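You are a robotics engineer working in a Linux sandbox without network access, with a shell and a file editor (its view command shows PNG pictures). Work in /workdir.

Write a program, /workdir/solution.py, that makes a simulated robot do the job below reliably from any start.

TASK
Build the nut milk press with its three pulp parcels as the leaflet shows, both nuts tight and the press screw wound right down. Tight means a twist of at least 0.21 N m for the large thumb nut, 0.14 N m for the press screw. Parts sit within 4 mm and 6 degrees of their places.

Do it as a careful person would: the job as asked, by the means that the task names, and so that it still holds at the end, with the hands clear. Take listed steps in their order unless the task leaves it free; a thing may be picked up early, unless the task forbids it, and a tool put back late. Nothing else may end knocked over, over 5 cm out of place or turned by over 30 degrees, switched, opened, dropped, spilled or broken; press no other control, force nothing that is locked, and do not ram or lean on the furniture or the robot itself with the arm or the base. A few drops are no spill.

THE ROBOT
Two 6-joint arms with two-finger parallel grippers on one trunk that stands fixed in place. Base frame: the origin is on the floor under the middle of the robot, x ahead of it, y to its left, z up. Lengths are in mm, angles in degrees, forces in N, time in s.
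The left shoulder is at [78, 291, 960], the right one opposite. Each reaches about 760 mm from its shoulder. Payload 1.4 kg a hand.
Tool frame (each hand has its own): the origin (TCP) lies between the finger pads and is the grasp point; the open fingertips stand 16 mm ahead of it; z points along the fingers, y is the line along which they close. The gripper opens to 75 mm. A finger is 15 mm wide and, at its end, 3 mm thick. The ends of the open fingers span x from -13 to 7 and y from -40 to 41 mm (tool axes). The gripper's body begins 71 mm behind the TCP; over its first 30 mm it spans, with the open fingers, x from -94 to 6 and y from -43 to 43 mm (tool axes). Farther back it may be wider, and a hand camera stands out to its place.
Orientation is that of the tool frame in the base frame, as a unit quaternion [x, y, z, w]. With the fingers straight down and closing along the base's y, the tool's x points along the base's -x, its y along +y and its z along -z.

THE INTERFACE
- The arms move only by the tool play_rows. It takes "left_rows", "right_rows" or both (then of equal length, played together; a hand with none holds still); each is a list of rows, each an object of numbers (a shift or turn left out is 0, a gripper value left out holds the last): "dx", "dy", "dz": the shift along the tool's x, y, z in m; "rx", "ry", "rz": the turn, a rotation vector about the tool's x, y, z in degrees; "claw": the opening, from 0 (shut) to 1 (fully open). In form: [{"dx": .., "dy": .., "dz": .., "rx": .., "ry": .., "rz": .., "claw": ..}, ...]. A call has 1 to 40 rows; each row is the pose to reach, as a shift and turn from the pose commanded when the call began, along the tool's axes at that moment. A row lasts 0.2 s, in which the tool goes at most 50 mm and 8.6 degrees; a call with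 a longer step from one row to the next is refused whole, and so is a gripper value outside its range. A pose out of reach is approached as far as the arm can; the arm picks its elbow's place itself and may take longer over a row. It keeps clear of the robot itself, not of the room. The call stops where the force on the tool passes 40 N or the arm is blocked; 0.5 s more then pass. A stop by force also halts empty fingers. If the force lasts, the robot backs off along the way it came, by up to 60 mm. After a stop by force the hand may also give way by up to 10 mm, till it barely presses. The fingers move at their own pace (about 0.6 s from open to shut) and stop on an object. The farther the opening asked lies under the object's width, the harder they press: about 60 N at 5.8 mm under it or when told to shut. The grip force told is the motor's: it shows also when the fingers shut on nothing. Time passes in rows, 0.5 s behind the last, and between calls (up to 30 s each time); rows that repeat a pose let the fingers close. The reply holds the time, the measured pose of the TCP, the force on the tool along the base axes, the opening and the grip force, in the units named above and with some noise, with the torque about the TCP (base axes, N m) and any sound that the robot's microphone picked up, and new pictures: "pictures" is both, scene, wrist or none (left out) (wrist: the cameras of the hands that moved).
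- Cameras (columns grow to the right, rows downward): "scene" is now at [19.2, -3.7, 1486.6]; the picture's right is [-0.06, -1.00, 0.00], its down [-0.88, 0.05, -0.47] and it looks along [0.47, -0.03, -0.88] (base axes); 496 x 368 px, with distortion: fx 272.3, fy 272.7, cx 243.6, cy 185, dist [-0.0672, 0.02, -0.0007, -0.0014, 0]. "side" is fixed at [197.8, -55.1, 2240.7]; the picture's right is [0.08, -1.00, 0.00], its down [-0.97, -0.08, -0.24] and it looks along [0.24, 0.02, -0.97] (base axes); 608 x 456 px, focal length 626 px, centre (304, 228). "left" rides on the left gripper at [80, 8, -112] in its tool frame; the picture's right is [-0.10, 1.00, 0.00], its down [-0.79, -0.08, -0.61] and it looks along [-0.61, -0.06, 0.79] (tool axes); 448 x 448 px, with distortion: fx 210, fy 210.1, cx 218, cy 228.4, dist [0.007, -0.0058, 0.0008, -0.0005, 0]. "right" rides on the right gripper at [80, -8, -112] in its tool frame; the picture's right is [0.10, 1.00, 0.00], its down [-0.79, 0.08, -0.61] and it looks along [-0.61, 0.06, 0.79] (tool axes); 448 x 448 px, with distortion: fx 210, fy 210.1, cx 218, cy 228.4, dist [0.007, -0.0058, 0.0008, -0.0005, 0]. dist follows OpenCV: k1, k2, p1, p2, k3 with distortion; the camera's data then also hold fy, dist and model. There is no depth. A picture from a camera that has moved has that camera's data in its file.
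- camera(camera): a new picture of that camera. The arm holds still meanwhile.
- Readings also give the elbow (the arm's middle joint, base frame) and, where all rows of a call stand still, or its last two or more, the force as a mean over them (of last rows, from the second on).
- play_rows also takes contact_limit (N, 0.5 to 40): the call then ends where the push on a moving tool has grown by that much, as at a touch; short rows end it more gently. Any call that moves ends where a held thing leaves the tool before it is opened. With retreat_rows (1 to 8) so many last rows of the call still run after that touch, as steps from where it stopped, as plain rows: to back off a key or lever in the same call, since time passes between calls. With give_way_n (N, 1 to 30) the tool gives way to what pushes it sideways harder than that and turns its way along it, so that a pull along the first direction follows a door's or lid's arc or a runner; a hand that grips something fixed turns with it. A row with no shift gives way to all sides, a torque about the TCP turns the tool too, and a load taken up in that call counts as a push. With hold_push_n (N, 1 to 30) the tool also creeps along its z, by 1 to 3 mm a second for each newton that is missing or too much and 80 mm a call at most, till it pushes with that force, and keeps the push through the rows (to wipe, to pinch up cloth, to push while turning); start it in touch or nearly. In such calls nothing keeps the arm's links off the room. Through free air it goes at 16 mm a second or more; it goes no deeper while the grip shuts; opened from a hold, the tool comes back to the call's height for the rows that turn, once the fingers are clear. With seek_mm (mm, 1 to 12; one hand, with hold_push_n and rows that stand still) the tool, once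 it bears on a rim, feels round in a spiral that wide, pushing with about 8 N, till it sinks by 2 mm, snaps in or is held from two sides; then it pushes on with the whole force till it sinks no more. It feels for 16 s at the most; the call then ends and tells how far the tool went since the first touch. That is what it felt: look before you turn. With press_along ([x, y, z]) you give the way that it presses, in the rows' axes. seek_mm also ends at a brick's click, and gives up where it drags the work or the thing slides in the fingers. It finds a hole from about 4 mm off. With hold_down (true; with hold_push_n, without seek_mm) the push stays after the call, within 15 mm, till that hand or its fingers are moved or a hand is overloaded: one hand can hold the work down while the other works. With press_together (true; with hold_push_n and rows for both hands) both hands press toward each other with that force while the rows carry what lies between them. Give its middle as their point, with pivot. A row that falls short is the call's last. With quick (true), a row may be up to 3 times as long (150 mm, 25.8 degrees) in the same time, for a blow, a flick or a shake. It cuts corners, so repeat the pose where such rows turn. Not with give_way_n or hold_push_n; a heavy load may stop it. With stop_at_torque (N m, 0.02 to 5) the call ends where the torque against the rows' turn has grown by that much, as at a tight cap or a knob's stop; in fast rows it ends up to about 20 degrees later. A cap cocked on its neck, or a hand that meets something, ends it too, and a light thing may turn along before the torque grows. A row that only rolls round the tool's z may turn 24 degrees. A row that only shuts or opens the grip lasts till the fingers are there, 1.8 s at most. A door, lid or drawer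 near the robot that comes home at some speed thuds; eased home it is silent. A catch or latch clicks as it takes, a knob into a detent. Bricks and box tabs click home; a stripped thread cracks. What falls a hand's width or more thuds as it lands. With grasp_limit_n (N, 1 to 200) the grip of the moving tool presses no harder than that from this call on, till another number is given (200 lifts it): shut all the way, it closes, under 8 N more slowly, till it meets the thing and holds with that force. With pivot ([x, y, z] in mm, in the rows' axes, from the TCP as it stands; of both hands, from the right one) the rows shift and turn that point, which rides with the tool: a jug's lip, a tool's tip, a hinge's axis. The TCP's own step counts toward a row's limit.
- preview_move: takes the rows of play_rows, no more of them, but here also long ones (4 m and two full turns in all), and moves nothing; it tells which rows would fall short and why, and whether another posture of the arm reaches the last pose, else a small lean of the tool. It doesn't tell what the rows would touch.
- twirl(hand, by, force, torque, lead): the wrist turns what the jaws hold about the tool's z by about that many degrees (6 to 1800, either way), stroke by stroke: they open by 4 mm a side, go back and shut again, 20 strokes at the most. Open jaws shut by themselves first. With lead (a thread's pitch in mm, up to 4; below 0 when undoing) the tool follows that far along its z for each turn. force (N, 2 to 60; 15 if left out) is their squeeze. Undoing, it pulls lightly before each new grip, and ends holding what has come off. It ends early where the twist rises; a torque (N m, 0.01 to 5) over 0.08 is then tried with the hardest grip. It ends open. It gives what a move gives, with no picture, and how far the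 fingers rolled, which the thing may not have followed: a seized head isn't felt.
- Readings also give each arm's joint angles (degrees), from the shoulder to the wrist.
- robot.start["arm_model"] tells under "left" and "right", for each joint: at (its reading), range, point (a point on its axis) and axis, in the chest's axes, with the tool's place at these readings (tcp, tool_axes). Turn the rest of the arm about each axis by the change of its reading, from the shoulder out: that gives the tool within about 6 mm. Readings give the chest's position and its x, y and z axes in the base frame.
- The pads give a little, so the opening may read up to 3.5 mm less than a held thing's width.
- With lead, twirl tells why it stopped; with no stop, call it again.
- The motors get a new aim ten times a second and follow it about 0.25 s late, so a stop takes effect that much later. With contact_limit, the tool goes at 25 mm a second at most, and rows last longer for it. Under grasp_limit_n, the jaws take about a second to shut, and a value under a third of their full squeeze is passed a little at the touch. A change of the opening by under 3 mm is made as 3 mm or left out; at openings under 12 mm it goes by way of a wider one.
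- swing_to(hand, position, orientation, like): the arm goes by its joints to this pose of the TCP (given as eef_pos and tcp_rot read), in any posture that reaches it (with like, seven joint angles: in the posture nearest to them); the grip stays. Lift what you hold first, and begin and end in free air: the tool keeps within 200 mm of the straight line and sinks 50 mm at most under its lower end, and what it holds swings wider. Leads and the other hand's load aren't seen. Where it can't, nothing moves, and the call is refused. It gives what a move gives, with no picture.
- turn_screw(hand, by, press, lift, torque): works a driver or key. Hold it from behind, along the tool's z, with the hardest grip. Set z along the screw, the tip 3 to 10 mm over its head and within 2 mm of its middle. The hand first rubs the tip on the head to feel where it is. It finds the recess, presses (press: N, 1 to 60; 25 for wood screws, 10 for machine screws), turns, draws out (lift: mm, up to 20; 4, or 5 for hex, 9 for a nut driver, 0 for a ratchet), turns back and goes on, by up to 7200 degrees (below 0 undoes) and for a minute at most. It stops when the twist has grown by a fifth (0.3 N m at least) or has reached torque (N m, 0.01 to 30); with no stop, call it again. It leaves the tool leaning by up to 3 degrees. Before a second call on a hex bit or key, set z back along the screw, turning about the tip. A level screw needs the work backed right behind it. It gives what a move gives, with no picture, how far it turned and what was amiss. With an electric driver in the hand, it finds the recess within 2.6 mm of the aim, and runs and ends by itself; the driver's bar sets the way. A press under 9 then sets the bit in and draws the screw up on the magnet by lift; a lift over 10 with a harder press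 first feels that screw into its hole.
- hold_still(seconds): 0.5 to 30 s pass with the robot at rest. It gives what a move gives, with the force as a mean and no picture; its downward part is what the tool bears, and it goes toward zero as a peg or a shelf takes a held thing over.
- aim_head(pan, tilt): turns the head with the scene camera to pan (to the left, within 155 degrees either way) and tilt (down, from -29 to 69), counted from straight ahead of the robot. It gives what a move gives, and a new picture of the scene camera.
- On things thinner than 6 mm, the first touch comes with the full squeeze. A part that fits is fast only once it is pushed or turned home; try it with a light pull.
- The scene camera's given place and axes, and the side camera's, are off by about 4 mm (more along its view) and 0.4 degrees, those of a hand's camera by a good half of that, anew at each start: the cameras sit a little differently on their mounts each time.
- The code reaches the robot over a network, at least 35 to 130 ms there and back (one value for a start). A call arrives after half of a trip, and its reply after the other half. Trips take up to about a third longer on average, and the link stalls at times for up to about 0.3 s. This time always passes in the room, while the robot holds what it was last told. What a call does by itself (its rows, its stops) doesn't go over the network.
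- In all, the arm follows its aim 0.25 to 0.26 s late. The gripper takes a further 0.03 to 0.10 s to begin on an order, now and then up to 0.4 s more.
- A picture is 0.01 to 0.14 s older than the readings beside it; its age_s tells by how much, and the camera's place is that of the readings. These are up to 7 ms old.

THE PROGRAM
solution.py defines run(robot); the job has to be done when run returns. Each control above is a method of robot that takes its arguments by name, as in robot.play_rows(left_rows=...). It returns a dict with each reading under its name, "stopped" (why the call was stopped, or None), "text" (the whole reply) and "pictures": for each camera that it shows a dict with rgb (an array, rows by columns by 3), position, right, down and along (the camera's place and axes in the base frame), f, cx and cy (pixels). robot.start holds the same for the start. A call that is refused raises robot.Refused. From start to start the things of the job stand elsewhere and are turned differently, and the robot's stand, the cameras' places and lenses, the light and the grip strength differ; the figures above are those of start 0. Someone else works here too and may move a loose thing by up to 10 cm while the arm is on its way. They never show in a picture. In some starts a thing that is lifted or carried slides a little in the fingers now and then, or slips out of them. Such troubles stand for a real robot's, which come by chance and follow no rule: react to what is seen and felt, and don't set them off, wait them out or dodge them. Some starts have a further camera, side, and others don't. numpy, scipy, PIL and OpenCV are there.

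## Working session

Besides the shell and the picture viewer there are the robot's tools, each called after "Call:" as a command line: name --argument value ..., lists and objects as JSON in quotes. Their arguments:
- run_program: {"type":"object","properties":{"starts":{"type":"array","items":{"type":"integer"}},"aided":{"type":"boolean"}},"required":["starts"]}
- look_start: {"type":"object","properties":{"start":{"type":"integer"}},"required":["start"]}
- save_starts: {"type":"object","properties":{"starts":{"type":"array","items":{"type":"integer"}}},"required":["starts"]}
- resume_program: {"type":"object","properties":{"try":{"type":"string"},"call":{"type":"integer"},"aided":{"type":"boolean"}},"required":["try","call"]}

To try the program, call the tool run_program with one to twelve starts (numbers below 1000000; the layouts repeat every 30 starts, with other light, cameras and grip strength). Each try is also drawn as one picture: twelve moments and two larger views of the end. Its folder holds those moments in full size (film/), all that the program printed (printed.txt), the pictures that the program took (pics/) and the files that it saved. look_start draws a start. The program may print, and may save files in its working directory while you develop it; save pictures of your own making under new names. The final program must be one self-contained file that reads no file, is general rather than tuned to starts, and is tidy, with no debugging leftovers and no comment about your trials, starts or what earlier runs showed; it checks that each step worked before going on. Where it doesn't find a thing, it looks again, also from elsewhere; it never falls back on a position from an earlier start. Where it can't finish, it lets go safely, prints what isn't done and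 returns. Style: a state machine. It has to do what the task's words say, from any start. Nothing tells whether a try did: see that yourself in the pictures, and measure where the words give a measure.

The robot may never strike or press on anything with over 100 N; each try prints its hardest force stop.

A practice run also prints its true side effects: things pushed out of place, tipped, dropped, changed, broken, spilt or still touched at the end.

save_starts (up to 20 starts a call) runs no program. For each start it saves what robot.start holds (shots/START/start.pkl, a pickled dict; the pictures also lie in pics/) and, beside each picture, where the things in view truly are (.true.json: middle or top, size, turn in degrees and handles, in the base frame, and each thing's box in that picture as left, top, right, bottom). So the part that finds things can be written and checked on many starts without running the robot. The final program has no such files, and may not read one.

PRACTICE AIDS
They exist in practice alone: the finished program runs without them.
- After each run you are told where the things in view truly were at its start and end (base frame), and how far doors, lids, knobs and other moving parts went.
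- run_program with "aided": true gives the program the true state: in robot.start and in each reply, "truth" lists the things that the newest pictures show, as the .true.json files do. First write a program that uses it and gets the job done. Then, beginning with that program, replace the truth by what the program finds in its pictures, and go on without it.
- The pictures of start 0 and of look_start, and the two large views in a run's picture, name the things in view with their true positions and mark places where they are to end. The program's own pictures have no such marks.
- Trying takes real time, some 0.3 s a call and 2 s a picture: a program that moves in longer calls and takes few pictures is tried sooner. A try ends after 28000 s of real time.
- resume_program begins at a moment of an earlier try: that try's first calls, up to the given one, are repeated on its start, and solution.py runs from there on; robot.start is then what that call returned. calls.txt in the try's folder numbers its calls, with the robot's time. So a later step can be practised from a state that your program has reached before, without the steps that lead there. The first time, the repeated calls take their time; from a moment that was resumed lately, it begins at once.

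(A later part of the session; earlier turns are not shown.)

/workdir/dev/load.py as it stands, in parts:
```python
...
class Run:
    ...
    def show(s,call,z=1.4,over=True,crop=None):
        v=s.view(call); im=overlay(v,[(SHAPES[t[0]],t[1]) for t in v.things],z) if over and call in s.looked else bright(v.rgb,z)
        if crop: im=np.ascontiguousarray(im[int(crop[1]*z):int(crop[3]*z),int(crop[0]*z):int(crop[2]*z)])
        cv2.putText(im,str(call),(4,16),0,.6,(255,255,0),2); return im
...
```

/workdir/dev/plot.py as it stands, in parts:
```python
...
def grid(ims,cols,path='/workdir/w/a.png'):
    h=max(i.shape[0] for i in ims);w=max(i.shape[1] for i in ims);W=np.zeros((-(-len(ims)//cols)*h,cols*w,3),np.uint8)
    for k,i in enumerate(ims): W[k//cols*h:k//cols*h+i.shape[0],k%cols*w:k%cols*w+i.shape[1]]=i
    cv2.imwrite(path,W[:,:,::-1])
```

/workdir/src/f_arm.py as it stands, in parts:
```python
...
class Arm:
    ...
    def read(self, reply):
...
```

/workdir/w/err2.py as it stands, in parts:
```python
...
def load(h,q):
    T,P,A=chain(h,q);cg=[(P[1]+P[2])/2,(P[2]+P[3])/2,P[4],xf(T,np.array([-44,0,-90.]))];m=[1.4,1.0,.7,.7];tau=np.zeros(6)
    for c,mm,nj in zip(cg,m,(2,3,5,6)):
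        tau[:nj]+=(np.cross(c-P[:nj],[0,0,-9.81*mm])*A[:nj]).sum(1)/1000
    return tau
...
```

Call:
run_program --starts '[212,213,214,215,216,217]' --aided true

```text
start 212: the program ran to its end; ended at 1105 s after 651 calls; force stops 0; side effects: press screw is still touched; picture: runs/025_start212/film.png
truly, at the start (base frame, mm): press base middle [437.0, 300.0, 846.0], turned -99.0 degrees; catch cup middle [256.0, 125.0, 758.0], turned 0.0 degrees; brass sieve middle [227.0, 7.0, 752.0], turned -123.0 degrees; drip pan middle [538.0, 78.0, 748.0], turned -90.0 degrees; short drain rack middle [706.0, 18.0, 745.0], turned 17.0 degrees; pulp parcel middle [362.0, 115.0, 748.0], turned 13.0 degrees; long press rack middle [381.0, 622.0, 744.0], turned 93.0 degrees; pulp parcel middle [385.0, 32.0, 748.0], turned 2.0 degrees; long press rack middle [463.0, 566.0, 744.0], turned -89.0 degrees; pulp parcel middle [326.0, -162.0, 748.0], turned -92.0 degrees; pressing board middle [566.0, 580.0, 748.0], turned 86.0 degrees; red thrust block middle [192.0, 518.0, 748.0], turned -39.0 degrees; green cross bar middle [281.0, 640.0, 747.0], turned 95.0 degrees; steel collar middle [455.0, -86.0, 744.0], turned 77.0 degrees; steel collar middle [394.0, -63.0, 744.0], turned 132.0 degrees; large thumb nut middle [299.0, -14.0, 747.0], turned -95.0 degrees
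truly, at the end (base frame, mm): press base middle [437.0, 300.0, 846.0], turned -99.0 degrees; catch cup middle [256.0, 125.0, 758.0], turned 0.0 degrees; brass sieve middle [227.0, 7.0, 752.0], turned -123.0 degrees; drip pan middle [538.0, 78.0, 748.0], turned -90.0 degrees; short drain rack middle [706.0, 18.0, 745.0], turned 17.0 degrees; pulp parcel middle [362.0, 115.0, 748.0], turned 13.0 degrees; long press rack middle [381.0, 623.0, 744.0], turned 94.0 degrees; pulp parcel middle [271.0, 444.0, 748.0], turned -15.0 degrees; long press rack middle [463.0, 566.0, 744.0], turned -89.0 degrees; pulp parcel middle [326.0, -162.0, 748.0], turned -92.0 degrees; pressing board middle [566.0, 580.0, 748.0], turned 86.0 degrees; red thrust block middle [192.0, 518.0, 748.0], turned -39.0 degrees; green cross bar middle [281.0, 640.0, 747.0], turned 95.0 degrees; steel collar middle [455.0, -86.0, 744.0], turned 77.0 degrees; steel collar middle [394.0, -63.0, 744.0], turned 132.0 degrees; large thumb nut middle [423.0, -71.0, 747.0], turned -113.0 degrees
END 0

start 213: the program ran to its end; ended at 611 s after 303 calls; force stops 0; side effects: none; picture: runs/025_start213/film.png
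truly, at the start (base frame, mm): press base middle [581.0, 43.0, 846.0], turned -92.0 degrees; catch cup middle [394.0, 10.0, 758.0], turned 37.0 degrees; brass sieve middle [359.0, -137.0, 752.0], turned 86.0 degrees; drip pan middle [638.0, -172.0, 748.0], turned -90.0 degrees; short drain rack middle [432.0, -381.0, 745.0], turned 9.0 degrees; pulp parcel middle [475.0, -132.0, 748.0], turned -6.0 degrees; long press rack middle [474.0, 328.0, 744.0], turned -88.0 degrees; pulp parcel middle [501.0, -211.0, 748.0], turned -1.0 degrees; long press rack middle [561.0, 323.0, 744.0], turned 91.0 degrees; pulp parcel middle [511.0, -295.0, 748.0], turned 1.0 degrees; pressing board middle [661.0, 310.0, 748.0], turned -87.0 degrees; red thrust block middle [337.0, 260.0, 748.0], turned 13.0 degrees; green cross bar middle [398.0, 325.0, 747.0], turned -90.0 degrees; steel collar middle [678.0, -295.0, 744.0], turned -18.0 degrees; steel collar middle [767.0, -211.0, 744.0], turned -88.0 degrees; large thumb nut middle [391.0, -238.0, 747.0], turned -85.0 degrees
truly, at the end (base frame, mm): press base middle [581.0, 43.0, 846.0], turned -92.0 degrees; catch cup middle [437.0, 510.0, 758.0], turned 159.0 degrees; brass sieve middle [359.0, -136.0, 752.0], turned 85.0 degrees; drip pan middle [638.0, -172.0, 748.0], turned -90.0 degrees; short drain rack middle [372.0, -197.0, 745.0], turned 31.0 degrees; pulp parcel middle [475.0, -132.0, 748.0], turned -6.0 degrees; long press rack middle [474.0, 328.0, 744.0], turned -88.0 degrees; pulp parcel middle [501.0, -211.0, 748.0], turned -1.0 degrees; long press rack middle [561.0, 323.0, 744.0], turned 91.0 degrees; pulp parcel middle [511.0, -295.0, 748.0], turned 1.0 degrees; pressing board middle [661.0, 310.0,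 748.0], turned -87.0 degrees; red thrust block middle [337.0, 260.0, 748.0], turned 13.0 degrees; green cross bar middle [393.0, 318.0, 747.0], turned -87.0 degrees; steel collar middle [688.0, -349.0, 744.0], turned -14.0 degrees; steel collar middle [767.0, -211.0, 744.0], turned -88.0 degrees; large thumb nut middle [392.0, -239.0, 747.0], turned -86.0 degrees
END 0

start 214: the program ran to its end; ended at 927 s after 467 calls; force stops 0; side effects: none; picture: runs/025_start214/film.png
truly, at the start (base frame, mm): press base middle [493.0, 151.0, 846.0], turned -93.0 degrees; catch cup middle [344.0, 125.0, 758.0], turned 2.0 degrees; brass sieve middle [294.0, 27.0, 752.0], turned -146.0 degrees; drip pan middle [580.0, -71.0, 748.0], turned -86.0 degrees; short drain rack middle [683.0, -238.0, 745.0], turned 138.0 degrees; pulp parcel middle [432.0, -36.0, 748.0], turned -10.0 degrees; long press rack middle [419.0, 421.0, 744.0], turned -90.0 degrees; pulp parcel middle [426.0, -115.0, 748.0], turned 3.0 degrees; long press rack middle [531.0, 446.0, 744.0], turned -91.0 degrees; pulp parcel middle [399.0, -291.0, 748.0], turned 9.0 degrees; pressing board middle [664.0, 486.0, 748.0], turned -114.0 degrees; red thrust block middle [281.0, 291.0, 748.0], turned 112.0 degrees; green cross bar middle [345.0, 474.0, 747.0], turned -96.0 degrees; steel collar middle [352.0, 252.0, 744.0], turned 135.0 degrees; steel collar middle [534.0, -217.0, 744.0], turned -104.0 degrees; large thumb nut middle [443.0, -198.0, 747.0], turned -113.0 degrees
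truly, at the end (base frame, mm): press base middle [493.0, 151.0, 846.0], turned -93.0 degrees; catch cup middle [300.0, 126.0, 758.0], turned 5.0 degrees; brass sieve middle [497.0, -246.0, 752.0], turned 167.0 degrees; drip pan middle [425.0, -54.0, 764.0], turned -78.0 degrees; short drain rack middle [683.0, -238.0, 745.0], turned 138.0 degrees; pulp parcel middle [432.0, -36.0, 748.0], turned -10.0 degrees; long press rack middle [300.0, -45.0, 744.0], turned 90.0 degrees; pulp parcel middle [426.0, -115.0, 748.0], turned 3.0 degrees; long press rack middle [531.0, 446.0, 744.0], turned -91.0 degrees; pulp parcel middle [399.0, -291.0, 748.0], turned 9.0 degrees; pressing board middle [291.0, 673.0, 748.0], turned -90.0 degrees; red thrust block middle [357.0, 63.0, 748.0], turned 83.0 degrees; green cross bar middle [345.0, 474.0, 747.0], turned -96.0 degrees; steel collar middle [352.0, 252.0, 744.0], turned 135.0 degrees; steel collar middle [534.0, -217.0, 744.0], turned -104.0 degrees; large thumb nut middle [443.0, -198.0, 747.0], turned -113.0 degrees
END 0

start 215: the program ran to its end; ended at 534 s after 254 calls; force stops 0; side effects: none; picture: runs/025_start215/film.png
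truly, at the start (base frame, mm): press base middle [531.0, 159.0, 846.0], turned -93.0 degrees; catch cup middle [279.0, 204.0, 758.0], turned -21.0 degrees; brass sieve middle [347.0, 98.0, 752.0], turned 59.0 degrees; drip pan middle [594.0, -62.0, 748.0], turned -97.0 degrees; short drain rack middle [736.0, -178.0, 745.0], turned -71.0 degrees; pulp parcel middle [450.0, -16.0, 748.0], turned -6.0 degrees; long press rack middle [430.0, 415.0, 744.0], turned -94.0 degrees; pulp parcel middle [429.0, -128.0, 748.0], turned -4.0 degrees; long press rack middle [521.0, 423.0, 744.0], turned -91.0 degrees; pulp parcel middle [455.0, -261.0, 748.0], turned -30.0 degrees; pressing board middle [597.0, 434.0, 748.0], turned -91.0 degrees; red thrust block middle [277.0, -45.0, 748.0], turned -72.0 degrees; green cross bar middle [310.0, 398.0, 747.0], turned -103.0 degrees; steel collar middle [351.0, 26.0, 744.0], turned 62.0 degrees; steel collar middle [359.0, -21.0, 744.0], turned 120.0 degrees; large thumb nut middle [296.0, -163.0, 747.0], turned -82.0 degrees
truly, at the end (base frame, mm): press base middle [531.0, 159.0, 846.0], turned -93.0 degrees; catch cup middle [279.0, 204.0, 758.0], turned -21.0 degrees; brass sieve middle [347.0, 98.0, 752.0], turned 59.0 degrees; drip pan middle [373.0, -180.0, 764.0], turned -100.0 degrees; short drain rack middle [736.0, -178.0, 745.0], turned -71.0 degrees; pulp parcel middle [450.0, -16.0, 748.0], turned -6.0 degrees; long press rack middle [430.0, 415.0, 744.0], turned -94.0 degrees; pulp parcel middle [429.0, -128.0, 748.0], turned -4.0 degrees; long press rack middle [521.0, 423.0, 744.0], turned -91.0 degrees; pulp parcel middle [455.0, -261.0, 748.0], turned -30.0 degrees; pressing board middle [597.0, 434.0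, 748.0], turned -91.0 degrees; red thrust block middle [277.0, -45.0, 748.0], turned -72.0 degrees; green cross bar middle [310.0, 398.0, 747.0], turned -103.0 degrees; steel collar middle [351.0, 26.0, 744.0], turned 62.0 degrees; steel collar middle [359.0, -21.0, 744.0], turned 120.0 degrees; large thumb nut middle [296.0, -163.0, 747.0], turned -81.0 degrees
END 0

start 216: the program ran to its end; ended at 717 s after 315 calls; force stops 0; side effects: none; picture: runs/025_start216/film.png
truly, at the start (base frame, mm): press base middle [556.0, 98.0, 846.0], turned -88.0 degrees; catch cup middle [329.0, 297.0, 758.0], turned -70.0 degrees; brass sieve middle [354.0, -8.0, 752.0], turned 90.0 degrees; drip pan middle [669.0, -138.0, 748.0], turned -81.0 degrees; short drain rack middle [743.0, -302.0, 745.0], turned -70.0 degrees; pulp parcel middle [485.0, -85.0, 748.0], turned -4.0 degrees; long press rack middle [467.0, 439.0, 744.0], turned -88.0 degrees; pulp parcel middle [501.0, -160.0, 748.0], turned 2.0 degrees; long press rack middle [581.0, 397.0, 744.0], turned -90.0 degrees; pulp parcel middle [493.0, -322.0, 748.0], turned 139.0 degrees; pressing board middle [661.0, 404.0, 748.0], turned -90.0 degrees; red thrust block middle [319.0, 418.0, 748.0], turned -125.0 degrees; green cross bar middle [398.0, 375.0, 747.0], turned -90.0 degrees; steel collar middle [414.0, 29.0, 744.0], turned -98.0 degrees; steel collar middle [487.0, -237.0, 744.0], turned -153.0 degrees; large thumb nut middle [337.0, -159.0, 747.0], turned -20.0 degrees
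truly, at the end (base frame, mm): press base middle [556.0, 98.0, 846.0], turned -88.0 degrees; catch cup middle [329.0, 297.0, 758.0], turned -70.0 degrees; brass sieve middle [354.0, -8.0, 752.0], turned 90.0 degrees; drip pan middle [389.0, -165.0, 763.0], turned -70.0 degrees; short drain rack middle [743.0, -302.0, 745.0], turned -70.0 degrees; pulp parcel middle [485.0, -85.0, 748.0], turned -4.0 degrees; long press rack middle [467.0, 439.0, 744.0], turned -88.0 degrees; pulp parcel middle [501.0, -160.0, 748.0], turned 2.0 degrees; long press rack middle [581.0, 397.0, 744.0], turned -90.0 degrees; pulp parcel middle [493.0, -322.0, 748.0], turned 139.0 degrees; pressing board middle [661.0, 404.0, 748.0], turned -90.0 degrees; red thrust block middle [319.0, 418.0, 748.0], turned -125.0 degrees; green cross bar middle [398.0, 375.0, 747.0], turned -90.0 degrees; steel collar middle [414.0, 29.0, 744.0], turned -98.0 degrees; steel collar middle [487.0, -237.0, 744.0], turned -153.0 degrees; large thumb nut middle [340.0, -155.0, 749.0], turned 2.0 degrees
END 0

start 217: the program ran to its end; ended at 557 s after 303 calls; force stops 0; side effects: none; picture: runs/025_start217/film.png
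truly, at the start (base frame, mm): press base middle [626.0, 49.0, 846.0], turned -80.0 degrees; catch cup middle [323.0, -125.0, 758.0], turned -176.0 degrees; brass sieve middle [431.0, -2.0, 752.0], turned -170.0 degrees; drip pan middle [651.0, -202.0, 748.0], turned -102.0 degrees; short drain rack middle [687.0, -401.0, 745.0], turned -1.0 degrees; pulp parcel middle [499.0, -139.0, 748.0], turned -10.0 degrees; long press rack middle [480.0, 350.0, 744.0], turned -91.0 degrees; pulp parcel middle [474.0, -222.0, 748.0], turned 8.0 degrees; long press rack middle [568.0, 349.0, 744.0], turned -91.0 degrees; pulp parcel middle [541.0, -351.0, 748.0], turned 10.0 degrees; pressing board middle [702.0, 352.0, 748.0], turned 77.0 degrees; red thrust block middle [341.0, -38.0, 748.0], turned -43.0 degrees; green cross bar middle [367.0, 326.0, 747.0], turned -102.0 degrees; steel collar middle [364.0, 15.0, 744.0], turned -86.0 degrees; steel collar middle [445.0, 180.0, 744.0], turned 29.0 degrees; large thumb nut middle [379.0, -216.0, 747.0], turned 4.0 degrees
truly, at the end (base frame, mm): press base middle [626.0, 49.0, 846.0], turned -80.0 degrees; catch cup middle [323.0, -125.0, 758.0], turned -176.0 degrees; brass sieve middle [399.0, -66.0, 752.0], turned -165.0 degrees; drip pan middle [651.0, -202.0, 748.0], turned -102.0 degrees; short drain rack middle [687.0, -401.0, 745.0], turned -1.0 degrees; pulp parcel middle [499.0, -139.0, 748.0], turned -10.0 degrees; long press rack middle [456.0, 341.0, 744.0], turned -105.0 degrees; pulp parcel middle [474.0, -222.0, 748.0], turned 8.0 degrees; long press rack middle [568.0, 349.0, 744.0], turned -91.0 degrees; pulp parcel middle [541.0, -351.0, 748.0], turned 10.0 degrees; pressing board middle [702.0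, 352.0, 748.0], turned 77.0 degrees; red thrust block middle [426.0, 522.0, 748.0], turned 38.0 degrees; green cross bar middle [372.0, 358.0, 747.0], turned -106.0 degrees; steel collar middle [364.0, 15.0, 744.0], turned -86.0 degrees; steel collar middle [445.0, 180.0, 744.0], turned 29.0 degrees; large thumb nut middle [455.0, -279.0, 747.0], turned -5.0 degrees
END 0
```

```bash
cd /workdir; for s in 212 213 214 215 216 217; do echo "== $s"; grep -E "DROP|sought|RESULT|Trouble|shift|confirm" runs/025_start$s/trace.txt | grep -v confirm | sed 's/np.float64//g; s/array//g' | cut -c1-190; done
```

```text
== 212
DROP parcel left call 43 at [418.4 312.3 156.4] way [-5.8 18.1  0. ] None
   sought parcel call 49 [413.9 325.2 740. ] [((0.18), ([416.4, 276.9, 811.4]), (8.4))]
   sought parcel call 55 [467.5 317.5 740. ] [((0.09), ([436.5, 296.8, 809.9]), (5.0))]
   shift parcel left 13.44 tilt 0 0 0 [416.4 276.9] 44.30 [270. 448.] -15.00
   sought parcel call 82 [273.8 448.3 740. ] [((0.47), ([281.2, 445.1, 743. ]), (5.5))]
   shift parcel left 7.40 tilt 0 0 0 [281.2 445.1] 166.02 [270. 448.] -15.00
   sought parcel call 109 [267.9 447.3 740. ] [((0.47), ([267.7, 445.9, 742.9]), (4.6))]
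   shift parcel left 7.20 tilt 0 0 0 [267.7 445.9] 164.74 [270. 448.] -15.00
   sought parcel call 136 [267.7 447.8 740. ] [((0.5), ([267.4, 446.4, 742.8]), (4.6))]
   shift parcel left 7.19 tilt 0 0 0 [267.4 446.4] 165.07 [270. 448.] -15.00
   sought parcel call 163 [268.6 448.1 740. ] [((0.49), ([268.4, 446.7, 742.7]), (4.2))]
   shift parcel left 7.17 tilt 0 0 0 [268.4 446.7] 164.90 [270. 448.] -15.00
   sought parcel call 190 [269.1 448.7 740. ] [((0.5), ([268.8, 447.4, 742.7]), (4.2))]
   shift parcel left 7.13 tilt 0 0 0 [268.8 447.4] 164.99 [270. 448.] -15.00
   sought parcel call 217 [268.2 448.3 740. ] [((0.49), ([268. , 447. , 742.8]), (4.2))]
   shift parcel left 7.15 tilt 0 0 0 [268. 447.] 164.98 [270. 448.] -15.00
   sought parcel call 244 [269. 448. 740.] [((0.49), ([268.9, 446.8, 742.5]), (3.9))]
   shift parcel left 7.14 tilt 0 0 0 [268.9 446.8] -15.50 [270. 448.] -15.00
   sought parcel call 271 [266.2 447.2 740. ] [((0.47), ([266. , 446. , 742.7]), (4.1))]
   shift parcel left 7.21 tilt 0 0 0 [266. 446.] 165.03 [270. 448.] -15.00
   sought parcel call 298 [267.6 447.8 740. ] [((0.49), ([267.4, 446.6, 742.5]), (4.0))]
   shift parcel left 7.17 tilt 0 0 0 [267.4 446.6] 164.74 [270. 448.] -15.00
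   sought parcel call 325 [265.9 446.2 740. ] [((0.47), ([265.7, 444.8, 742.7]), (4.5))]
   shift parcel left 7.25 tilt 0 0 0 [265.7 444.8] 165.02 [270. 448.] -15.00
   sought parcel call 352 [265. 447. 740.] [((0.47), ([265. , 445.6, 742.7]), (4.0))]
   shift parcel left 7.24 tilt 0 0 0 [265.  445.6] -14.93 [270. 448.] -15.00
   sought parcel call 379 [268.8 448.  740. ] [((0.5), ([268.6, 446.8, 742.6]), (4.0))]
   shift parcel left 7.13 tilt 0 0 0 [268.6 446.8] 164.87 [270. 448.] -15.00
   sought parcel call 406 [265.7 447.5 740. ] [((0.48), ([265.4, 446.2, 742.6]), (4.0))]
   shift parcel left 7.23 tilt 0 0 0 [265.4 446.2] 165.02 [270. 448.] -15.00
   sought parcel call 433 [267.1 448.9 740. ] [((0.47), ([266.6, 447.8, 742.6]), (3.9))]
   shift parcel left 7.18 tilt 0 0 0 [266.6 447.8] -15.21 [270. 448.] -15.00
RESULT parcel ok states 29 troubles 1 calls 43 455 [267.7 447.3 740. ] 0.00 [([362, 115, 748], 0), ([271, 444, 748], 0), ([326, -162, 748], 0)] []
DROP nut right call 468 at [ 376.3 -109.8   50.6] way [-32.  -28.9   0. ] None
   sought parcel call 475 [268.  448.6 740. ] [((0.48), ([267.4, 446.2, 742.4]), (3.6))]
   sought nut call 482 [ 351.1 -131.4  740. ] [((0.35), ([417.5, -70.6, 740.2]), (3.4))]
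RESULT nut ok states 5 troubles 1 calls 468 486 [417.5 -70.6 740. ] 0.00 [([423, -71, 747], 0)] []
DROP screw left call 498 at [297.9 480.6 120.9] way [ -4.1 -13.1   0. ] None
   sought screw call 504 [294.3 470.6 740. ] [((0.1), ([337.3, 563.9, 800.8]), (171.8))]
   sought screw call 510 [327.5 540.  740. ] [((0.12), ([335.5, 564.2, 801.1]), (168.8))]
   sought screw call 514 [645. 140. 740.] [((0.08), ([667.8, 151.1, 795. ]), (66.4))]
   sought screw call 518 [647.5 507.5 740. ] [((0.08), ([665. , 478.2, 777. ]), (60.9))]
   sought screw call 518 [860. 675. 740.] []
Trouble the screw does not lie on the table
   sought screw call 584 [294.3 470.6 740. ] [((0.1), ([356. , 597.5, 751.5]), (61.8))]
   sought screw call 590 [327.5 540.  740. ] [((0.09), ([341.5, 562.3, 798.6]), (173.6))]
   sought screw call 594 [645. 140. 740.] [((0.06), ([646.1, 190.9, 766.7]), (62.8))]
   sought screw call 598 [647.5 507.5 740. ] [((0.08), ([665.1, 481.3, 775.7]), (81.4))]
   sought screw call 598 [860. 675. 740.] []
   shift screw left 13.63 tilt 15 0 0 [356.  597.5] -64.74 [326.   0.] -106.77
Trouble the jaws missed the screw
   sought screw call 616 [356.9 597.1 751.6] [((0.08), ([331. , 562.1, 794.6]), (171.8))]
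   sought screw call 622 [322.5 537.5 740. ] [((0.16), ([330.5, 561.6, 798.7]), (168.1))]
   sought screw call 626 [645. 140. 740.] [((0.08), ([666.9, 191.9, 793. ]), (59.2))]
   sought screw call 630 [647.5 507.5 740. ] [((0.08), ([644.3, 405.6, 852.3]), (177.0))]
   sought screw call 630 [860. 675. 740.] []
   shift screw left 15.88 tilt -15 0 0 [330.5 561.6] 157.73 [285.2 -20.4] 127.34
Trouble the left arm does not reach along a line
Trouble no place to set the screw down
Trouble no place to set the screw down
RESULT screw ok states 9 troubles 6 calls 498 651 [ 20.7   0.6 -29.4] 28.63 None []
== 213
DROP short rack right call 44 at [ 377.6 -149.9   57. ] way [12.3 36.1  0. ] None
   sought short rack call 50 [ 387.9 -122.7  740. ] [((0.53), ([ 361.9, -198.4,  740.8]), (0.8))]
RESULT short rack ok states 3 troubles 1 calls 44 54 [ 361.9 -198.4  740. ] 0.00 [([372, -197, 745], 0), ([474, 328, 744], 0), ([561, 323, 744], 0)] []
Trouble in drop the collar has been moved
   sought collar call 62 [ 678.7 -353.2  740. ] [((0.23), ([ 684.3, -354.6,  737.7]), (1.8))]
RESULT collar ok states 3 troubles 1 calls 56 66 [ 684.3 -354.6  740. ] 0.00 [([688, -349, 744], 0), ([767, -211, 744], 0)] []
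Trouble in drop the left arm was stopped: stopped in row 9 (left hand): the held thing left the tool; the commanded pose is now the measured one
   sought screw call 84 [461.8 310.9 740. ] [((0.08), ([448.7, 372.3, 801.4]), (176.6))]
   sought screw call 90 [ 735. -135.  740.] [((0.07), ([ 721.8, -137.9,  741.3]), (7.0))]
   sought screw call 95 [700.  227.5 740. ] [((0.09), ([716.6,  78.7, 739.5]), (3.5))]
   sought screw call 99 [702.5 190.  740. ] [((0.09), ([703.3,  97.2, 738.8]), (5.2))]
   sought screw call 104 [ 300. -450.  740.] [((0.0), ([454.2, 288.6, 745.3]), (0.0))]
Trouble the screw does not lie on the table
   sought screw call 169 [461.8 310.9 740. ] [((0.09), ([447.3, 370.4, 803. ]), (177.7))]
   sought screw call 175 [ 735. -135.  740.] [((0.06), ([ 726.4, -132.8,  739.6]), (2.2))]
   sought screw call 180 [700.  227.5 740. ] [((0.09), ([710.6,  79.8, 741.7]), (0.7))]
   sought screw call 184 [702.5 190.  740. ] [((0.14), ([729.1,  34.5, 735.9]), (2.2))]
   sought screw call 188 [297.5 710.  740. ] [((0.0), ([447. , 322.7, 745.3]), (0.0))]
RESULT screw ok states 7 troubles 2 calls 77 192 [729.1  34.5 740. ] 0.00 None []
DROP bar left call 204 at [410.1 343.   43.5] way [16.  18.3  0. ] None
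   sought bar call 210 [424.6 355.4 740. ] [((0.48), ([384.7, 317.9, 740. ]), (1.4))]
RESULT bar ok states 3 troubles 1 calls 204 214 [384.7 317.9 740. ] 0.00 [([393, 318, 747], 0)] []
DROP nut right call 234 at [ 368.6 -336.2  132.2] way [-25.2  21.8   0. ] None
   sought nut call 240 [ 352.3 -325.1  740. ] [((0.48), ([ 402.1, -371.7,  739.1]), (1.0))]
RESULT nut ok states 3 troubles 1 calls 234 244 [ 402.1 -371.7  740. ] 0.00 [([392, -239, 747], 0)] []
DROP cup left call 258 at [417.7 426.   41.8] way [-14.7  37.9   0. ] None
   sought cup call 264 [403.7 453.8 740. ] [((0.16), ([426.5, 380.2, 747.2]), (24.4))]
   sought cup call 270 [425.  382.5 740. ] [((0.21), ([425.9, 374.1, 749.8]), (22.1))]
   shift cup left 11.34 tilt 0 0 0 [425.9 374.1] 0.01 [424. 504.] 30.00
   sought cup call 299 [429.4 508.6 740. ] [((0.34), ([430.2, 509.6, 739.8]), (0.5))]
RESULT cup ok states 5 troubles 1 calls 258 303 [430.2 509.6 740. ] 0.00 [([437, 510, 758], 0)] []
== 214
DROP board left call 48 at [500.  367.8 142.6] way [31.   6.4  0. ] None
   sought board call 54 [525.8 372.7 740. ] [((0.19), ([457.4, 362.4, 751.8]), (2.6))]
   sought board call 60 [460. 360. 740.] [((0.17), ([456.9, 361.6, 752.4]), (1.6))]
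   shift board left 68.78 tilt 0 0 0 [457.4 362.4] 56.91 [284. 672.] 90.00
   sought board call 88 [286.  675.2 740. ] [((0.36), ([286.6, 675.6, 741.2]), (0.5))]
RESULT board ok states 5 troubles 1 calls 48 92 [287.8 665.9 740. ] 0.00 [([291, 673, 748], 0)] []
DROP sieve right call 104 at [ 470.2 -242.5   87.7] way [-20.8  -2.9   0. ] None
   sought sieve call 110 [ 452.6 -245.6  740. ] [((0.37), ([ 495.3, -245.8,  741.9]), (1.5))]
RESULT sieve ok states 3 troubles 1 calls 104 114 [ 495.3 -245.8  740. ] 0.00 [([497, -246, 752], 0)] []
DROP screw left call 126 at [337.8 410.   50. ] way [-21.7   5.9   0. ] None
   sought screw call 132 [322.6 414.5 740. ] [((0.16), ([369.1, 404.3, 737.7]), (2.3))]
   sought screw call 138 [672.5 -47.5 740. ] [((0.05), ([675.7, -46.8, 815.4]), (175.6))]
   sought screw call 143 [355. 385. 740.] [((0.23), ([370.4, 403.8, 737.4]), (1.2))]
RESULT screw ok states 3 troubles 1 calls 126 147 [370.4 403.8 740. ] 0.00 None []
DROP pan right call 163 at [464.3 -51.9 197.1] way [12.7 -3.5  0. ] None
   sought pan call 169 [475.  -52.6 740. ] [((0.02), ([436.2, -86.4, 739.8]), (0.9))]
   sought pan call 175 [452.5 -47.5 740. ] [((0.02), ([456.5, -46.5, 760.8]), (9.0))]
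Trouble the parcel does not lie on the table
   sought parcel call 239 [ 423.7 -113.7  740.2] [((0.14), ([440. , -11.1, 750.6]), (1.9))]
   sought parcel call 245 [442.5  -5.  740. ] [((0.16), ([432.8,  -4.9, 740.6]), (4.9))]
Trouble the parcel does not lie on the table
   sought parcel call 309 [430.6 -33.2 739.9] [((0.01), ([430.5, -28.8, 738.9]), (1.2))]
RESULT pan ok states 11 troubles 3 calls 163 342 [432.6 -85.8 740. ] 0.00 [([425, -54, 764], 0)] []
DROP cup left call 357 at [373.6 224.2  64.6] way [ 19.9 -19.2   0. ] None
   sought cup call 363 [389.8 208.9 740. ] [((0.21), ([335.1, 249.4, 747.8]), (14.9))]
   shift cup left 4.27 tilt 0 0 0 [335.1 249.4] -1.93 [298. 126.] -30.00
   sought cup call 391 [297.2 126.9 740. ] [((0.24), ([297.1, 126.4, 741.2]), (1.0))]
RESULT cup ok states 5 troubles 1 calls 357 395 [297.1 126.4 740. ] 0.00 [([300, 126, 758], 0)] []
DROP rack left call 407 at [436.9 316.6  42.3] way [13.4 24.4  0. ] None
   sought rack call 413 [448.7 336.7 740. ] [((0.29), ([416.6, 277.4, 754.8]), (7.9))]
   shift rack left 75.38 tilt 0 0 0 [416.6 277.4] 75.35 [298. -42.] -90.00
   sought rack call 441 [296.6 -42.2 740. ] [((0.51), ([298.1, -44.5, 740.3]), (1.0))]
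RESULT rack ok states 5 troubles 1 calls 407 445 [298.1 -44.5 740. ] 0.00 [([683, -238, 745], 0), ([300, -45, 744], 0), ([531, 446, 744], 0)] []
DROP block left call 457 at [358.8 124.5  64. ] way [-2.2 44.7  0. ] None
   sought block call 463 [356.8 158.1 740. ] [((0.31), ([356.6,  63. , 738.6]), (1.2))]
RESULT block ok states 3 troubles 1 calls 457 467 [356.6  63.  740. ] 0.00 [([357, 63, 748], 0)] []
== 215
DROP pan right call 44 at [ 434.5 -169.6   61.6] way [22.   7.7  0. ] None
   sought pan call 50 [ 455.6 -162.4  740. ] [((0.03), ([ 391.2, -207.9,  758.5]), (4.5))]
   sought pan call 56 [ 410. -190.  740.] [((0.03), ([ 384.7, -204.1,  756.1]), (3.2))]
Trouble the parcel does not lie on the table
   sought parcel call 120 [ 434.2 -128.   740. ] [((0.09), ([ 435.4, -127.9,  738.8]), (0.4))]
   sought parcel call 126 [ 445. -110.  740.] [((0.09), ([ 435.5, -127.8,  739.1]), (0.7))]
Trouble the parcel does not lie on the table
   sought parcel call 190 [ 435.5 -127.8  740. ] [((0.07), ([ 436.8, -127.2,  737.5]), (1.1))]
   sought parcel call 196 [ 445. -110.  740.] [((0.07), ([ 436.2, -127.6,  739.2]), (2.3))]
RESULT pan ok states 11 troubles 3 calls 44 254 [ 400.7 -184.2  740.2] 0.05 [([373, -180, 764], 1)] ['parcel']
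== 216
DROP pan right call 45 at [ 398.  -160.5   69.3] way [ 5.  10.7  0. ] None
   sought pan call 51 [ 402.3 -152.1  740. ] [((0.03), ([ 374.8, -159.6,  739.1]), (0.4))]
   sought pan call 57 [ 390. -185.  740.] [((0.15), ([ 386.4, -178.3,  747.9]), (4.5))]
   sought pan call 62 [790.   52.5 740. ] [((0.06), ([899.6, -12.4, 752.4]), (9.9))]
   sought pan call 64 [915.  25. 740.] [((0.07), ([799.3, -26.2, 749.7]), (7.3))]
   sought pan call 71 [795.  187.5 740. ] [((0.07), ([722.3, 225.3, 776.1]), (26.7))]
Trouble the nut does not lie on the table
   sought nut call 135 [ 337.8 -161.6  740. ] [((0.19), ([ 326.1, -173.5,  754.5]), (62.8))]
   sought nut call 141 [420.  132.5 740. ] [((0.15), ([415.5, 128.9, 746.3]), (34.5))]
   sought nut call 146 [ 335.  -167.5  740. ] [((0.2), ([ 325.7, -173.7,  754.3]), (64.0))]
   sought nut call 151 [767.5 390.  740. ] [((0.12), ([746.9, 307.7, 751.3]), (34.0))]
   sought nut call 155 [765. 350. 740.] [((0.14), ([752. , 393.3, 743.4]), (36.0))]
   shift nut right 16.96 tilt 22 0 0 [ 325.7 -173.7] 96.90 [ 395.  -340.8] -11.75
   sought nut call 187 [ 396.3 -342.5  746.7] [((0.1), ([ 351.8, -206.5,  764.2]), (49.0))]
   sought nut call 193 [ 345. -160.  740.] [((0.36), ([ 340.2, -159.2,  739.9]), (7.6))]
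Trouble the nut does not lie on the table
   sought nut call 257 [ 340.2 -159.2  740. ] [((0.37), ([ 340. , -158.7,  740. ]), (7.2))]
RESULT pan ok states 13 troubles 3 calls 45 315 [ 409.8 -167.1  740.2] 0.05 [([389, -165, 763], 1)] ['nut']
== 217
DROP bar left call 43 at [372.8 311.9 142.3] way [  3.2 -40.9   0. ] None
   sought bar call 49 [376.7 277.6 740. ] [((0.38), ([369. , 367.1, 740.5]), (0.8))]
RESULT bar ok states 3 troubles 1 calls 43 53 [369.  367.1 740. ] 0.00 [([372, 358, 747], 0)] []
DROP block left call 69 at [381.7 396.5  50.3] way [-27.1 -23.7   0. ] None
   sought block call 75 [361.5 376.9 740. ] [((0.4), ([392.8, 421.5, 753.5]), (0.9))]
   shift block left 48.01 tilt 0 0 0 [392.8 421.5] -0.03 [424. 532.] 30.00
   sought block call 105 [423.2 531.8 740. ] [((0.39), ([422.7, 531.6, 739. ]), (0.3))]
RESULT block ok states 5 troubles 1 calls 69 109 [422.7 531.6 740. ] 0.00 [([426, 522, 748], 0)] []
DROP screw left call 122 at [482.8 376.1  48.2] way [23.8  4.   0. ] None
   sought screw call 128 [498.4 378.1 740. ] [((0.19), ([458.2, 369.9, 745. ]), (0.5))]
   sought screw call 134 [ 747.5 -127.5  740. ] [((0.06), ([685.7, -17.4, 778.9]), (65.5))]
   sought screw call 139 [747.5 235.  740. ] [((0.09), ([764.7,  37. , 771.9]), (90.3))]
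   sought screw call 144 [747.5 -70.  740. ] [((0.06), ([768.1, -43.9, 778.4]), (69.5))]
   sought screw call 148 [752.5  -7.5 740. ] [((0.06), ([748.8, -50.2, 833.1]), (172.9))]
   shift screw left 65.42 tilt 0 0 0 [458.2 369.9] -4.98 [368. 182.] -15.00
   sought screw call 177 [364.8 182.1 740. ] [((0.39), ([365.8, 181.5, 737.3]), (0.4))]
RESULT screw ok states 5 troubles 1 calls 122 181 [365.8 181.5 740. ] 0.00 None []
DROP sieve right call 194 at [ 486.3 -332.2  123.7] way [ 2.  15.4  0. ] None
   sought sieve call 200 [ 488.5 -320.5  740. ] [((0.41), ([ 477.8, -353.8,  752.3]), (15.9))]
   shift sieve right 35.28 tilt 0 0 0 [ 477.8 -353.8] 0.00 [396. -56.] 30.00
   sought sieve call 227 [395.9 -57.3 740. ] [((0.44), ([395.8, -57.5, 740.6]), (0.6))]
RESULT sieve ok states 5 troubles 1 calls 194 231 [395.8 -57.5 740. ] 0.00 [([399, -66, 752], 0)] []
DROP rack left call 244 at [508.4 268.9  80.2] way [-10.  -20.9   0. ] None
   sought rack call 250 [500.2 253.9 740. ] [((0.38), ([518.4, 288.5, 747.2]), (6.9))]
   shift rack left 67.31 tilt 0 0 0 [518.4 288.5] 77.57 [452. 350.] 75.00
   sought rack call 277 [452.8 349.8 740. ] [((0.6), ([452.5, 350.1, 740.9]), (0.1))]
RESULT rack ok states 5 troubles 1 calls 244 281 [452.5 350.1 740. ] 0.00 [([687, -401, 745], 0), ([456, 341, 744], 0), ([568, 349, 744], 0)] []
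DROP nut right call 293 at [ 404.5 -258.7   55.2] way [-35.8  10.1   0. ] None
   sought nut call 299 [ 376.2 -253.4  740. ] [((0.47), ([ 451.7, -270.8,  739.3]), (2.9))]
RESULT nut ok states 3 troubles 1 calls 293 303 [ 451.7 -270.8  740. ] 0.00 [([455, -279, 747], 0)] []
```

```bash
cd /workdir; export OMP_NUM_THREADS=1 OPENBLAS_NUM_THREADS=1
cat > /tmp/t.py <<'E'
exec(open('/workdir/dev/load.py').read())
ims=[]
for s,cs in ((212,(504,510,622)),(213,(84,)),(214,(132,169,175)),(215,(50,)),(216,(51,57,135)),(217,(128,))):
    r=Run(f'025_start{s}')
    for c in cs: ims.append(r.show(c,1,over=False))
grid(ims,4,'/workdir/w/a.png')
E
python /tmp/t.py
```

```text
(no output)
```

View /workdir/w/a.png

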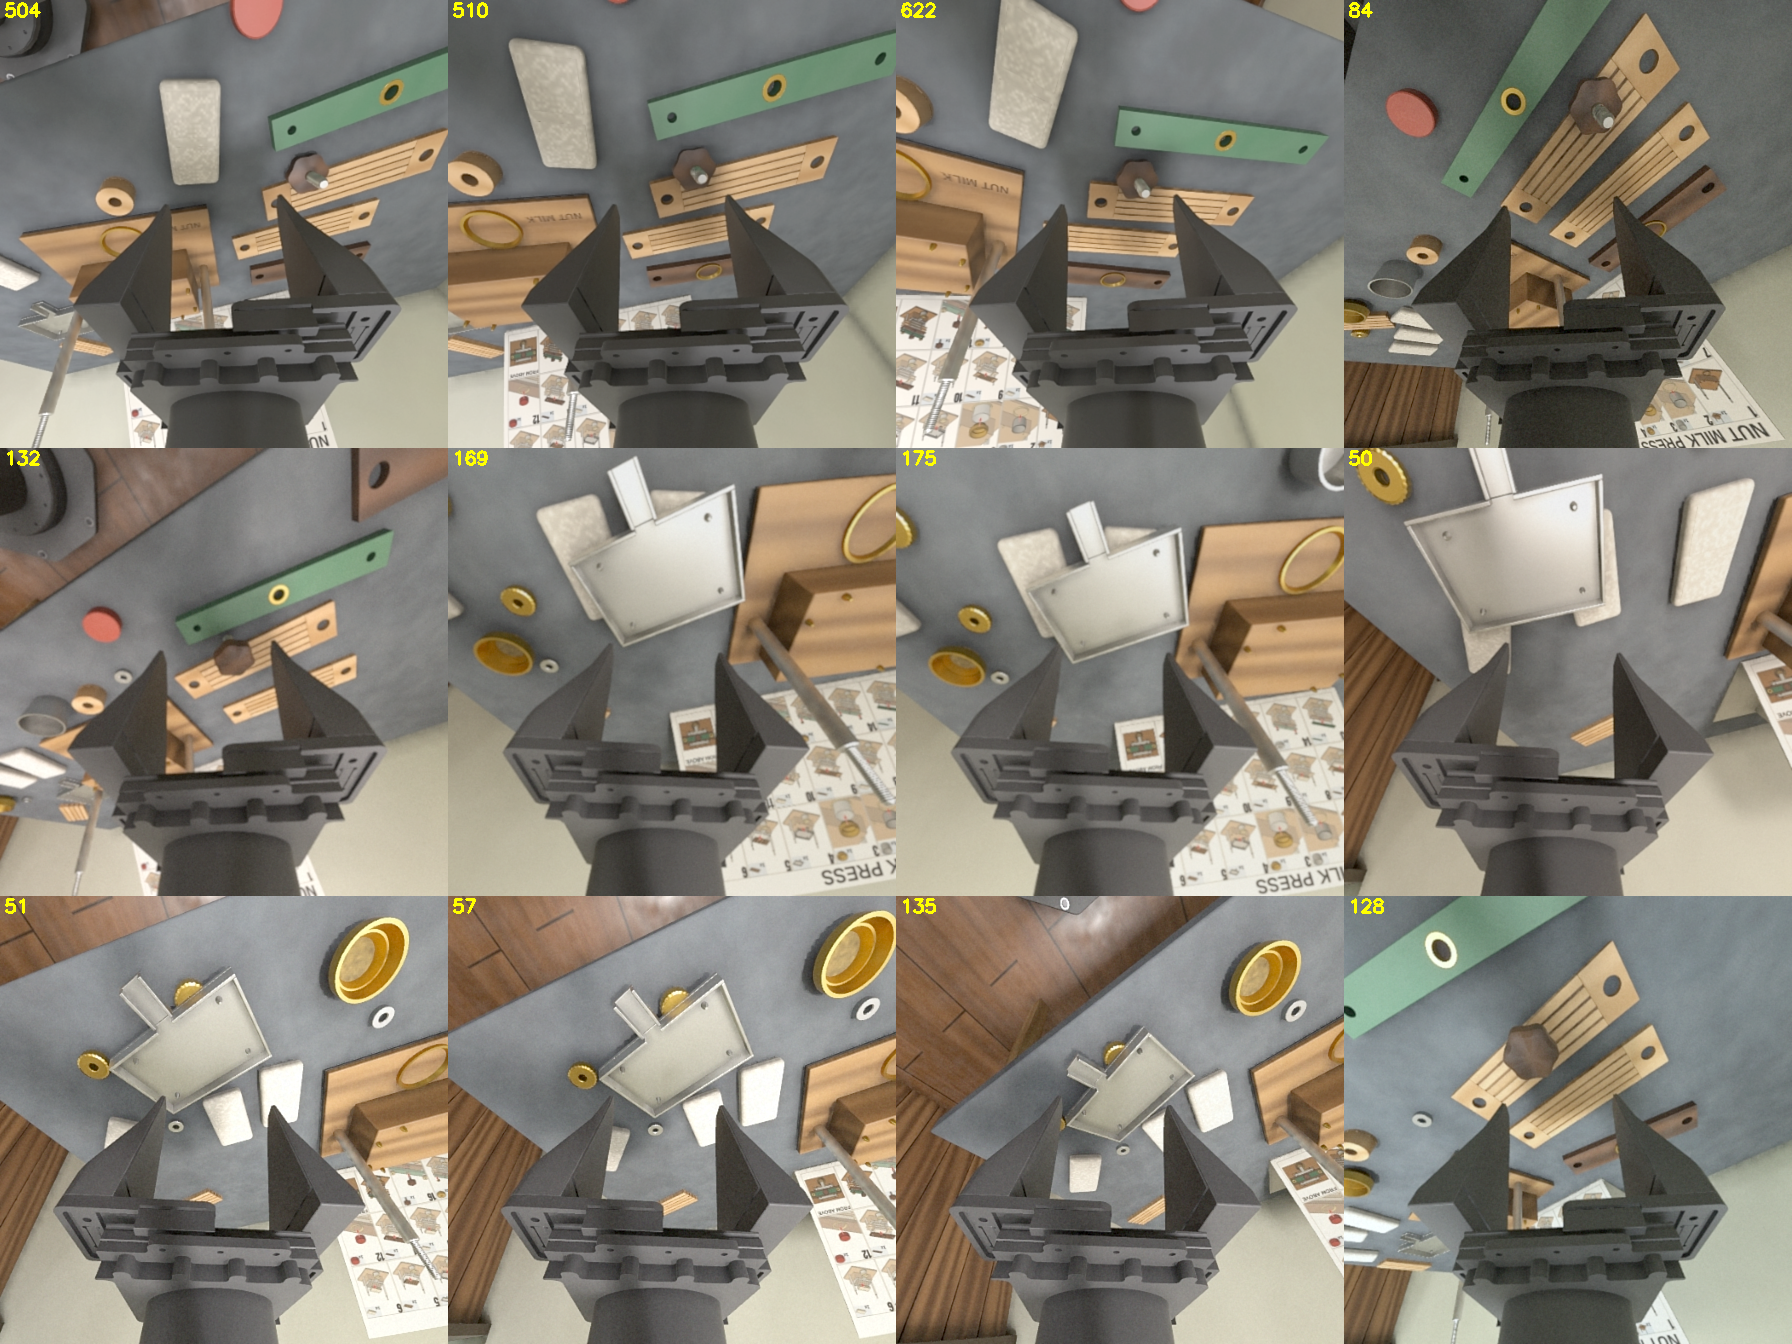

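```bash
cd /workdir; sed -n 45,150p src/d_view.py
```

```text
        uv = uv.astype(np.float32)
        return cv2.remap(self.smooth, uv[..., 0], uv[..., 1], cv2.INTER_LINEAR, borderMode=cv2.BORDER_REPLICATE)

    def edges_across(self, uv, normals, reach, masked=True):
        """Offsets and strengths (0 to 1) of the edges met along each normal, in steps of half a pixel."""
        steps = np.arange(-reach - 1, reach + 1.01, 0.5)
        line = uv[:, None] + steps[None, :, None] * normals[:, None]
        along = (normals[:, ::-1] * (-1, 1))[:, None]
        profile = sum(self.colours(line + k * along) for k in (-1, 0, 1)) / 3
        slope = np.linalg.norm(profile[:, 2:] - profile[:, :-2], axis=2)
        before, here, after = slope[:, :-2], slope[:, 1:-1], slope[:, 2:]
        peak = (here > before) & (here >= after)
        if masked:
            peak &= self.shows(line[:, 2:-2])
        offsets = steps[2:-2] + 0.25 * np.clip((before - after) / np.minimum(before + after - 2 * here, -1e-6), -1, 1)
        faint = 0.36 * (profile[:, 2:-2].mean(2) + 10)
        return offsets, peak * here ** 2 / (here ** 2 + faint)


class Edges:
    """The edge points of one shape that a view should show."""

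    def __init__(self, view, shape, T, blockers=(), masked=True):
        self.view, self.masked = view, masked
        local = inv(view.T) @ T
        points, tangents, walls = shape.edges(inv(local)[:3, 3])
        seen = apply(local, points)
        uv = view.project(seen)
        step = view.project(apply(local, points + 0.5 * tangents)) - uv
        length = np.linalg.norm(step, axis=1)
        scale = view.focal[0] / np.maximum(seen[:, 2], 1)
        self.scale = np.median(scale)
        keep = (seen[:, 2] > 25) & (length > 0.12 * scale) & (view.shows(uv) | (not masked))
        rise = view.project(seen + np.outer(walls, local[:3, 2])) - uv
        keep &= (walls == 0) | (np.abs(rise[:, 0] * step[:, 1] - rise[:, 1] * step[:, 0]) > 4.5 * length)
        keep &= np.arange(len(points)) % max(1, min(int(1.3 / self.scale), len(points) // 60)) == 0
        index = np.nonzero(keep)[0]
        for other, U in blockers:
            if len(index):
                index = index[~other.hides(apply(inv(U), view.T[:3, 3]), apply(inv(U) @ T, points[index]))]
        self.index, self.points = index, points[index]
        self.normals = (step[index] / length[index, None])[:, ::-1] * (-1, 1)

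    def __len__(self):
        return len(self.index)

    def linearise(self, local):
        """Pixels at this pose in the camera's frame, and how twists of the camera and of the shape move them."""
        seen = apply(local, self.points)
        n, z = self.normals * self.view.focal, seen[:, 2]
        pull = np.c_[n, -(n * seen[:, :2]).sum(1) / z] / z[:, None]
        own = pull @ local[:3, :3]
        return (self.view.project(seen), -np.c_[pull, np.radians(np.cross(seen, pull))],
                np.c_[own, np.radians(np.cross(self.points, own))])

    def match(self, uv, spread):
        """For each point, the offset to the picture's edge and the trust in it."""
        offsets, strength = self.view.edges_across(uv, self.normals, int(2.5 * spread) + 1, self.masked)
        weight = strength * np.exp(-0.5 * (offsets / spread) ** 2)
        total = weight.sum(1)
        return (weight * offsets).sum(1) / (total + 1e-9), total / (total + 0.15)


def best_shift(view, uv, normals, moves, covariance):
    """Grid search over the three directions that are least known, for the twist that lays points on edges."""
    values, vectors = np.linalg.eigh(covariance)
    root = vectors * np.sqrt(np.maximum(values, 0))
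    _, sizes, turn = np.linalg.svd(moves @ root, full_matrices=False)
    sizes = sizes[:3] / np.sqrt(len(uv))
    if sizes[0] < 0.7:
        return np.zeros(len(covariance))
    step = max(0.8, (np.prod(np.maximum(5 * sizes, 1)) / 6000) ** (1 / 3))
    grid = np.array(np.meshgrid(*[np.arange(-int(2.6 * s / step), int(2.6 * s / step) + 1) * step / max(s, 1e-6)
                                  for s in sizes])).reshape(3, -1).T
    twists = grid @ (root @ turn[:3].T).T
    some = slice(None, None, len(uv) // 400 + 1)
    shifts = twists @ moves[some].T
    reach = int(min(np.abs(shifts).max(), 70)) + 3
    _, strength = view.edges_across(uv[some], normals[some], reach)
    width = 2 * max(step, 1.0)
    nearness = cv2.dilate(strength.astype(np.float32), np.ones((1, 2 * int(width / 2) + 1)))
    nearness = cv2.GaussianBlur(nearness, (2 * int(2 * width) + 1, 1), width * 0.6)
    columns = np.clip(np.round(2 * (shifts + reach)), 0, nearness.shape[1] - 1).astype(int)
    score = nearness[np.arange(len(nearness)), columns].mean(1)
    return twists[np.argmax(score - 0.006 * (grid ** 2).sum(1))]


def locate(view, standing, covariance):
    """The twist of the camera that lays the edges of standing things, given with their poses, on those in the picture."""
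    def lines(turn):
        parts = [edges.linearise(inv(view.T @ twist(turn)) @ T) for edges, T in standing]
        return [part[0] for part in parts], np.vstack([part[1] for part in parts])

    found, normals = [], np.vstack([edges.normals for edges, _ in standing])
    for widening in (1, 4, 12, 30):
        uv, moves = lines(np.zeros(6))
        turn = best_shift(view, np.vstack(uv), normals, moves, covariance * widening)
        for spread in (4, 3, 2, 1.5, 1.2):
            uv, moves = lines(turn)
            offsets, trust = np.hstack([edges.match(each, spread) for (edges, _), each in zip(standing, uv)])
            weighted = moves.T * trust / spread ** 2
            turn = np.linalg.solve(np.linalg.inv(covariance * widening) + weighted @ moves, weighted @ (offsets + moves @ turn))
        found.append((trust.mean() - 0.002 * widening, turn))
        if trust.mean() > 0.76:
            break
    return max(found, key=lambda each: each[0])[1]
```

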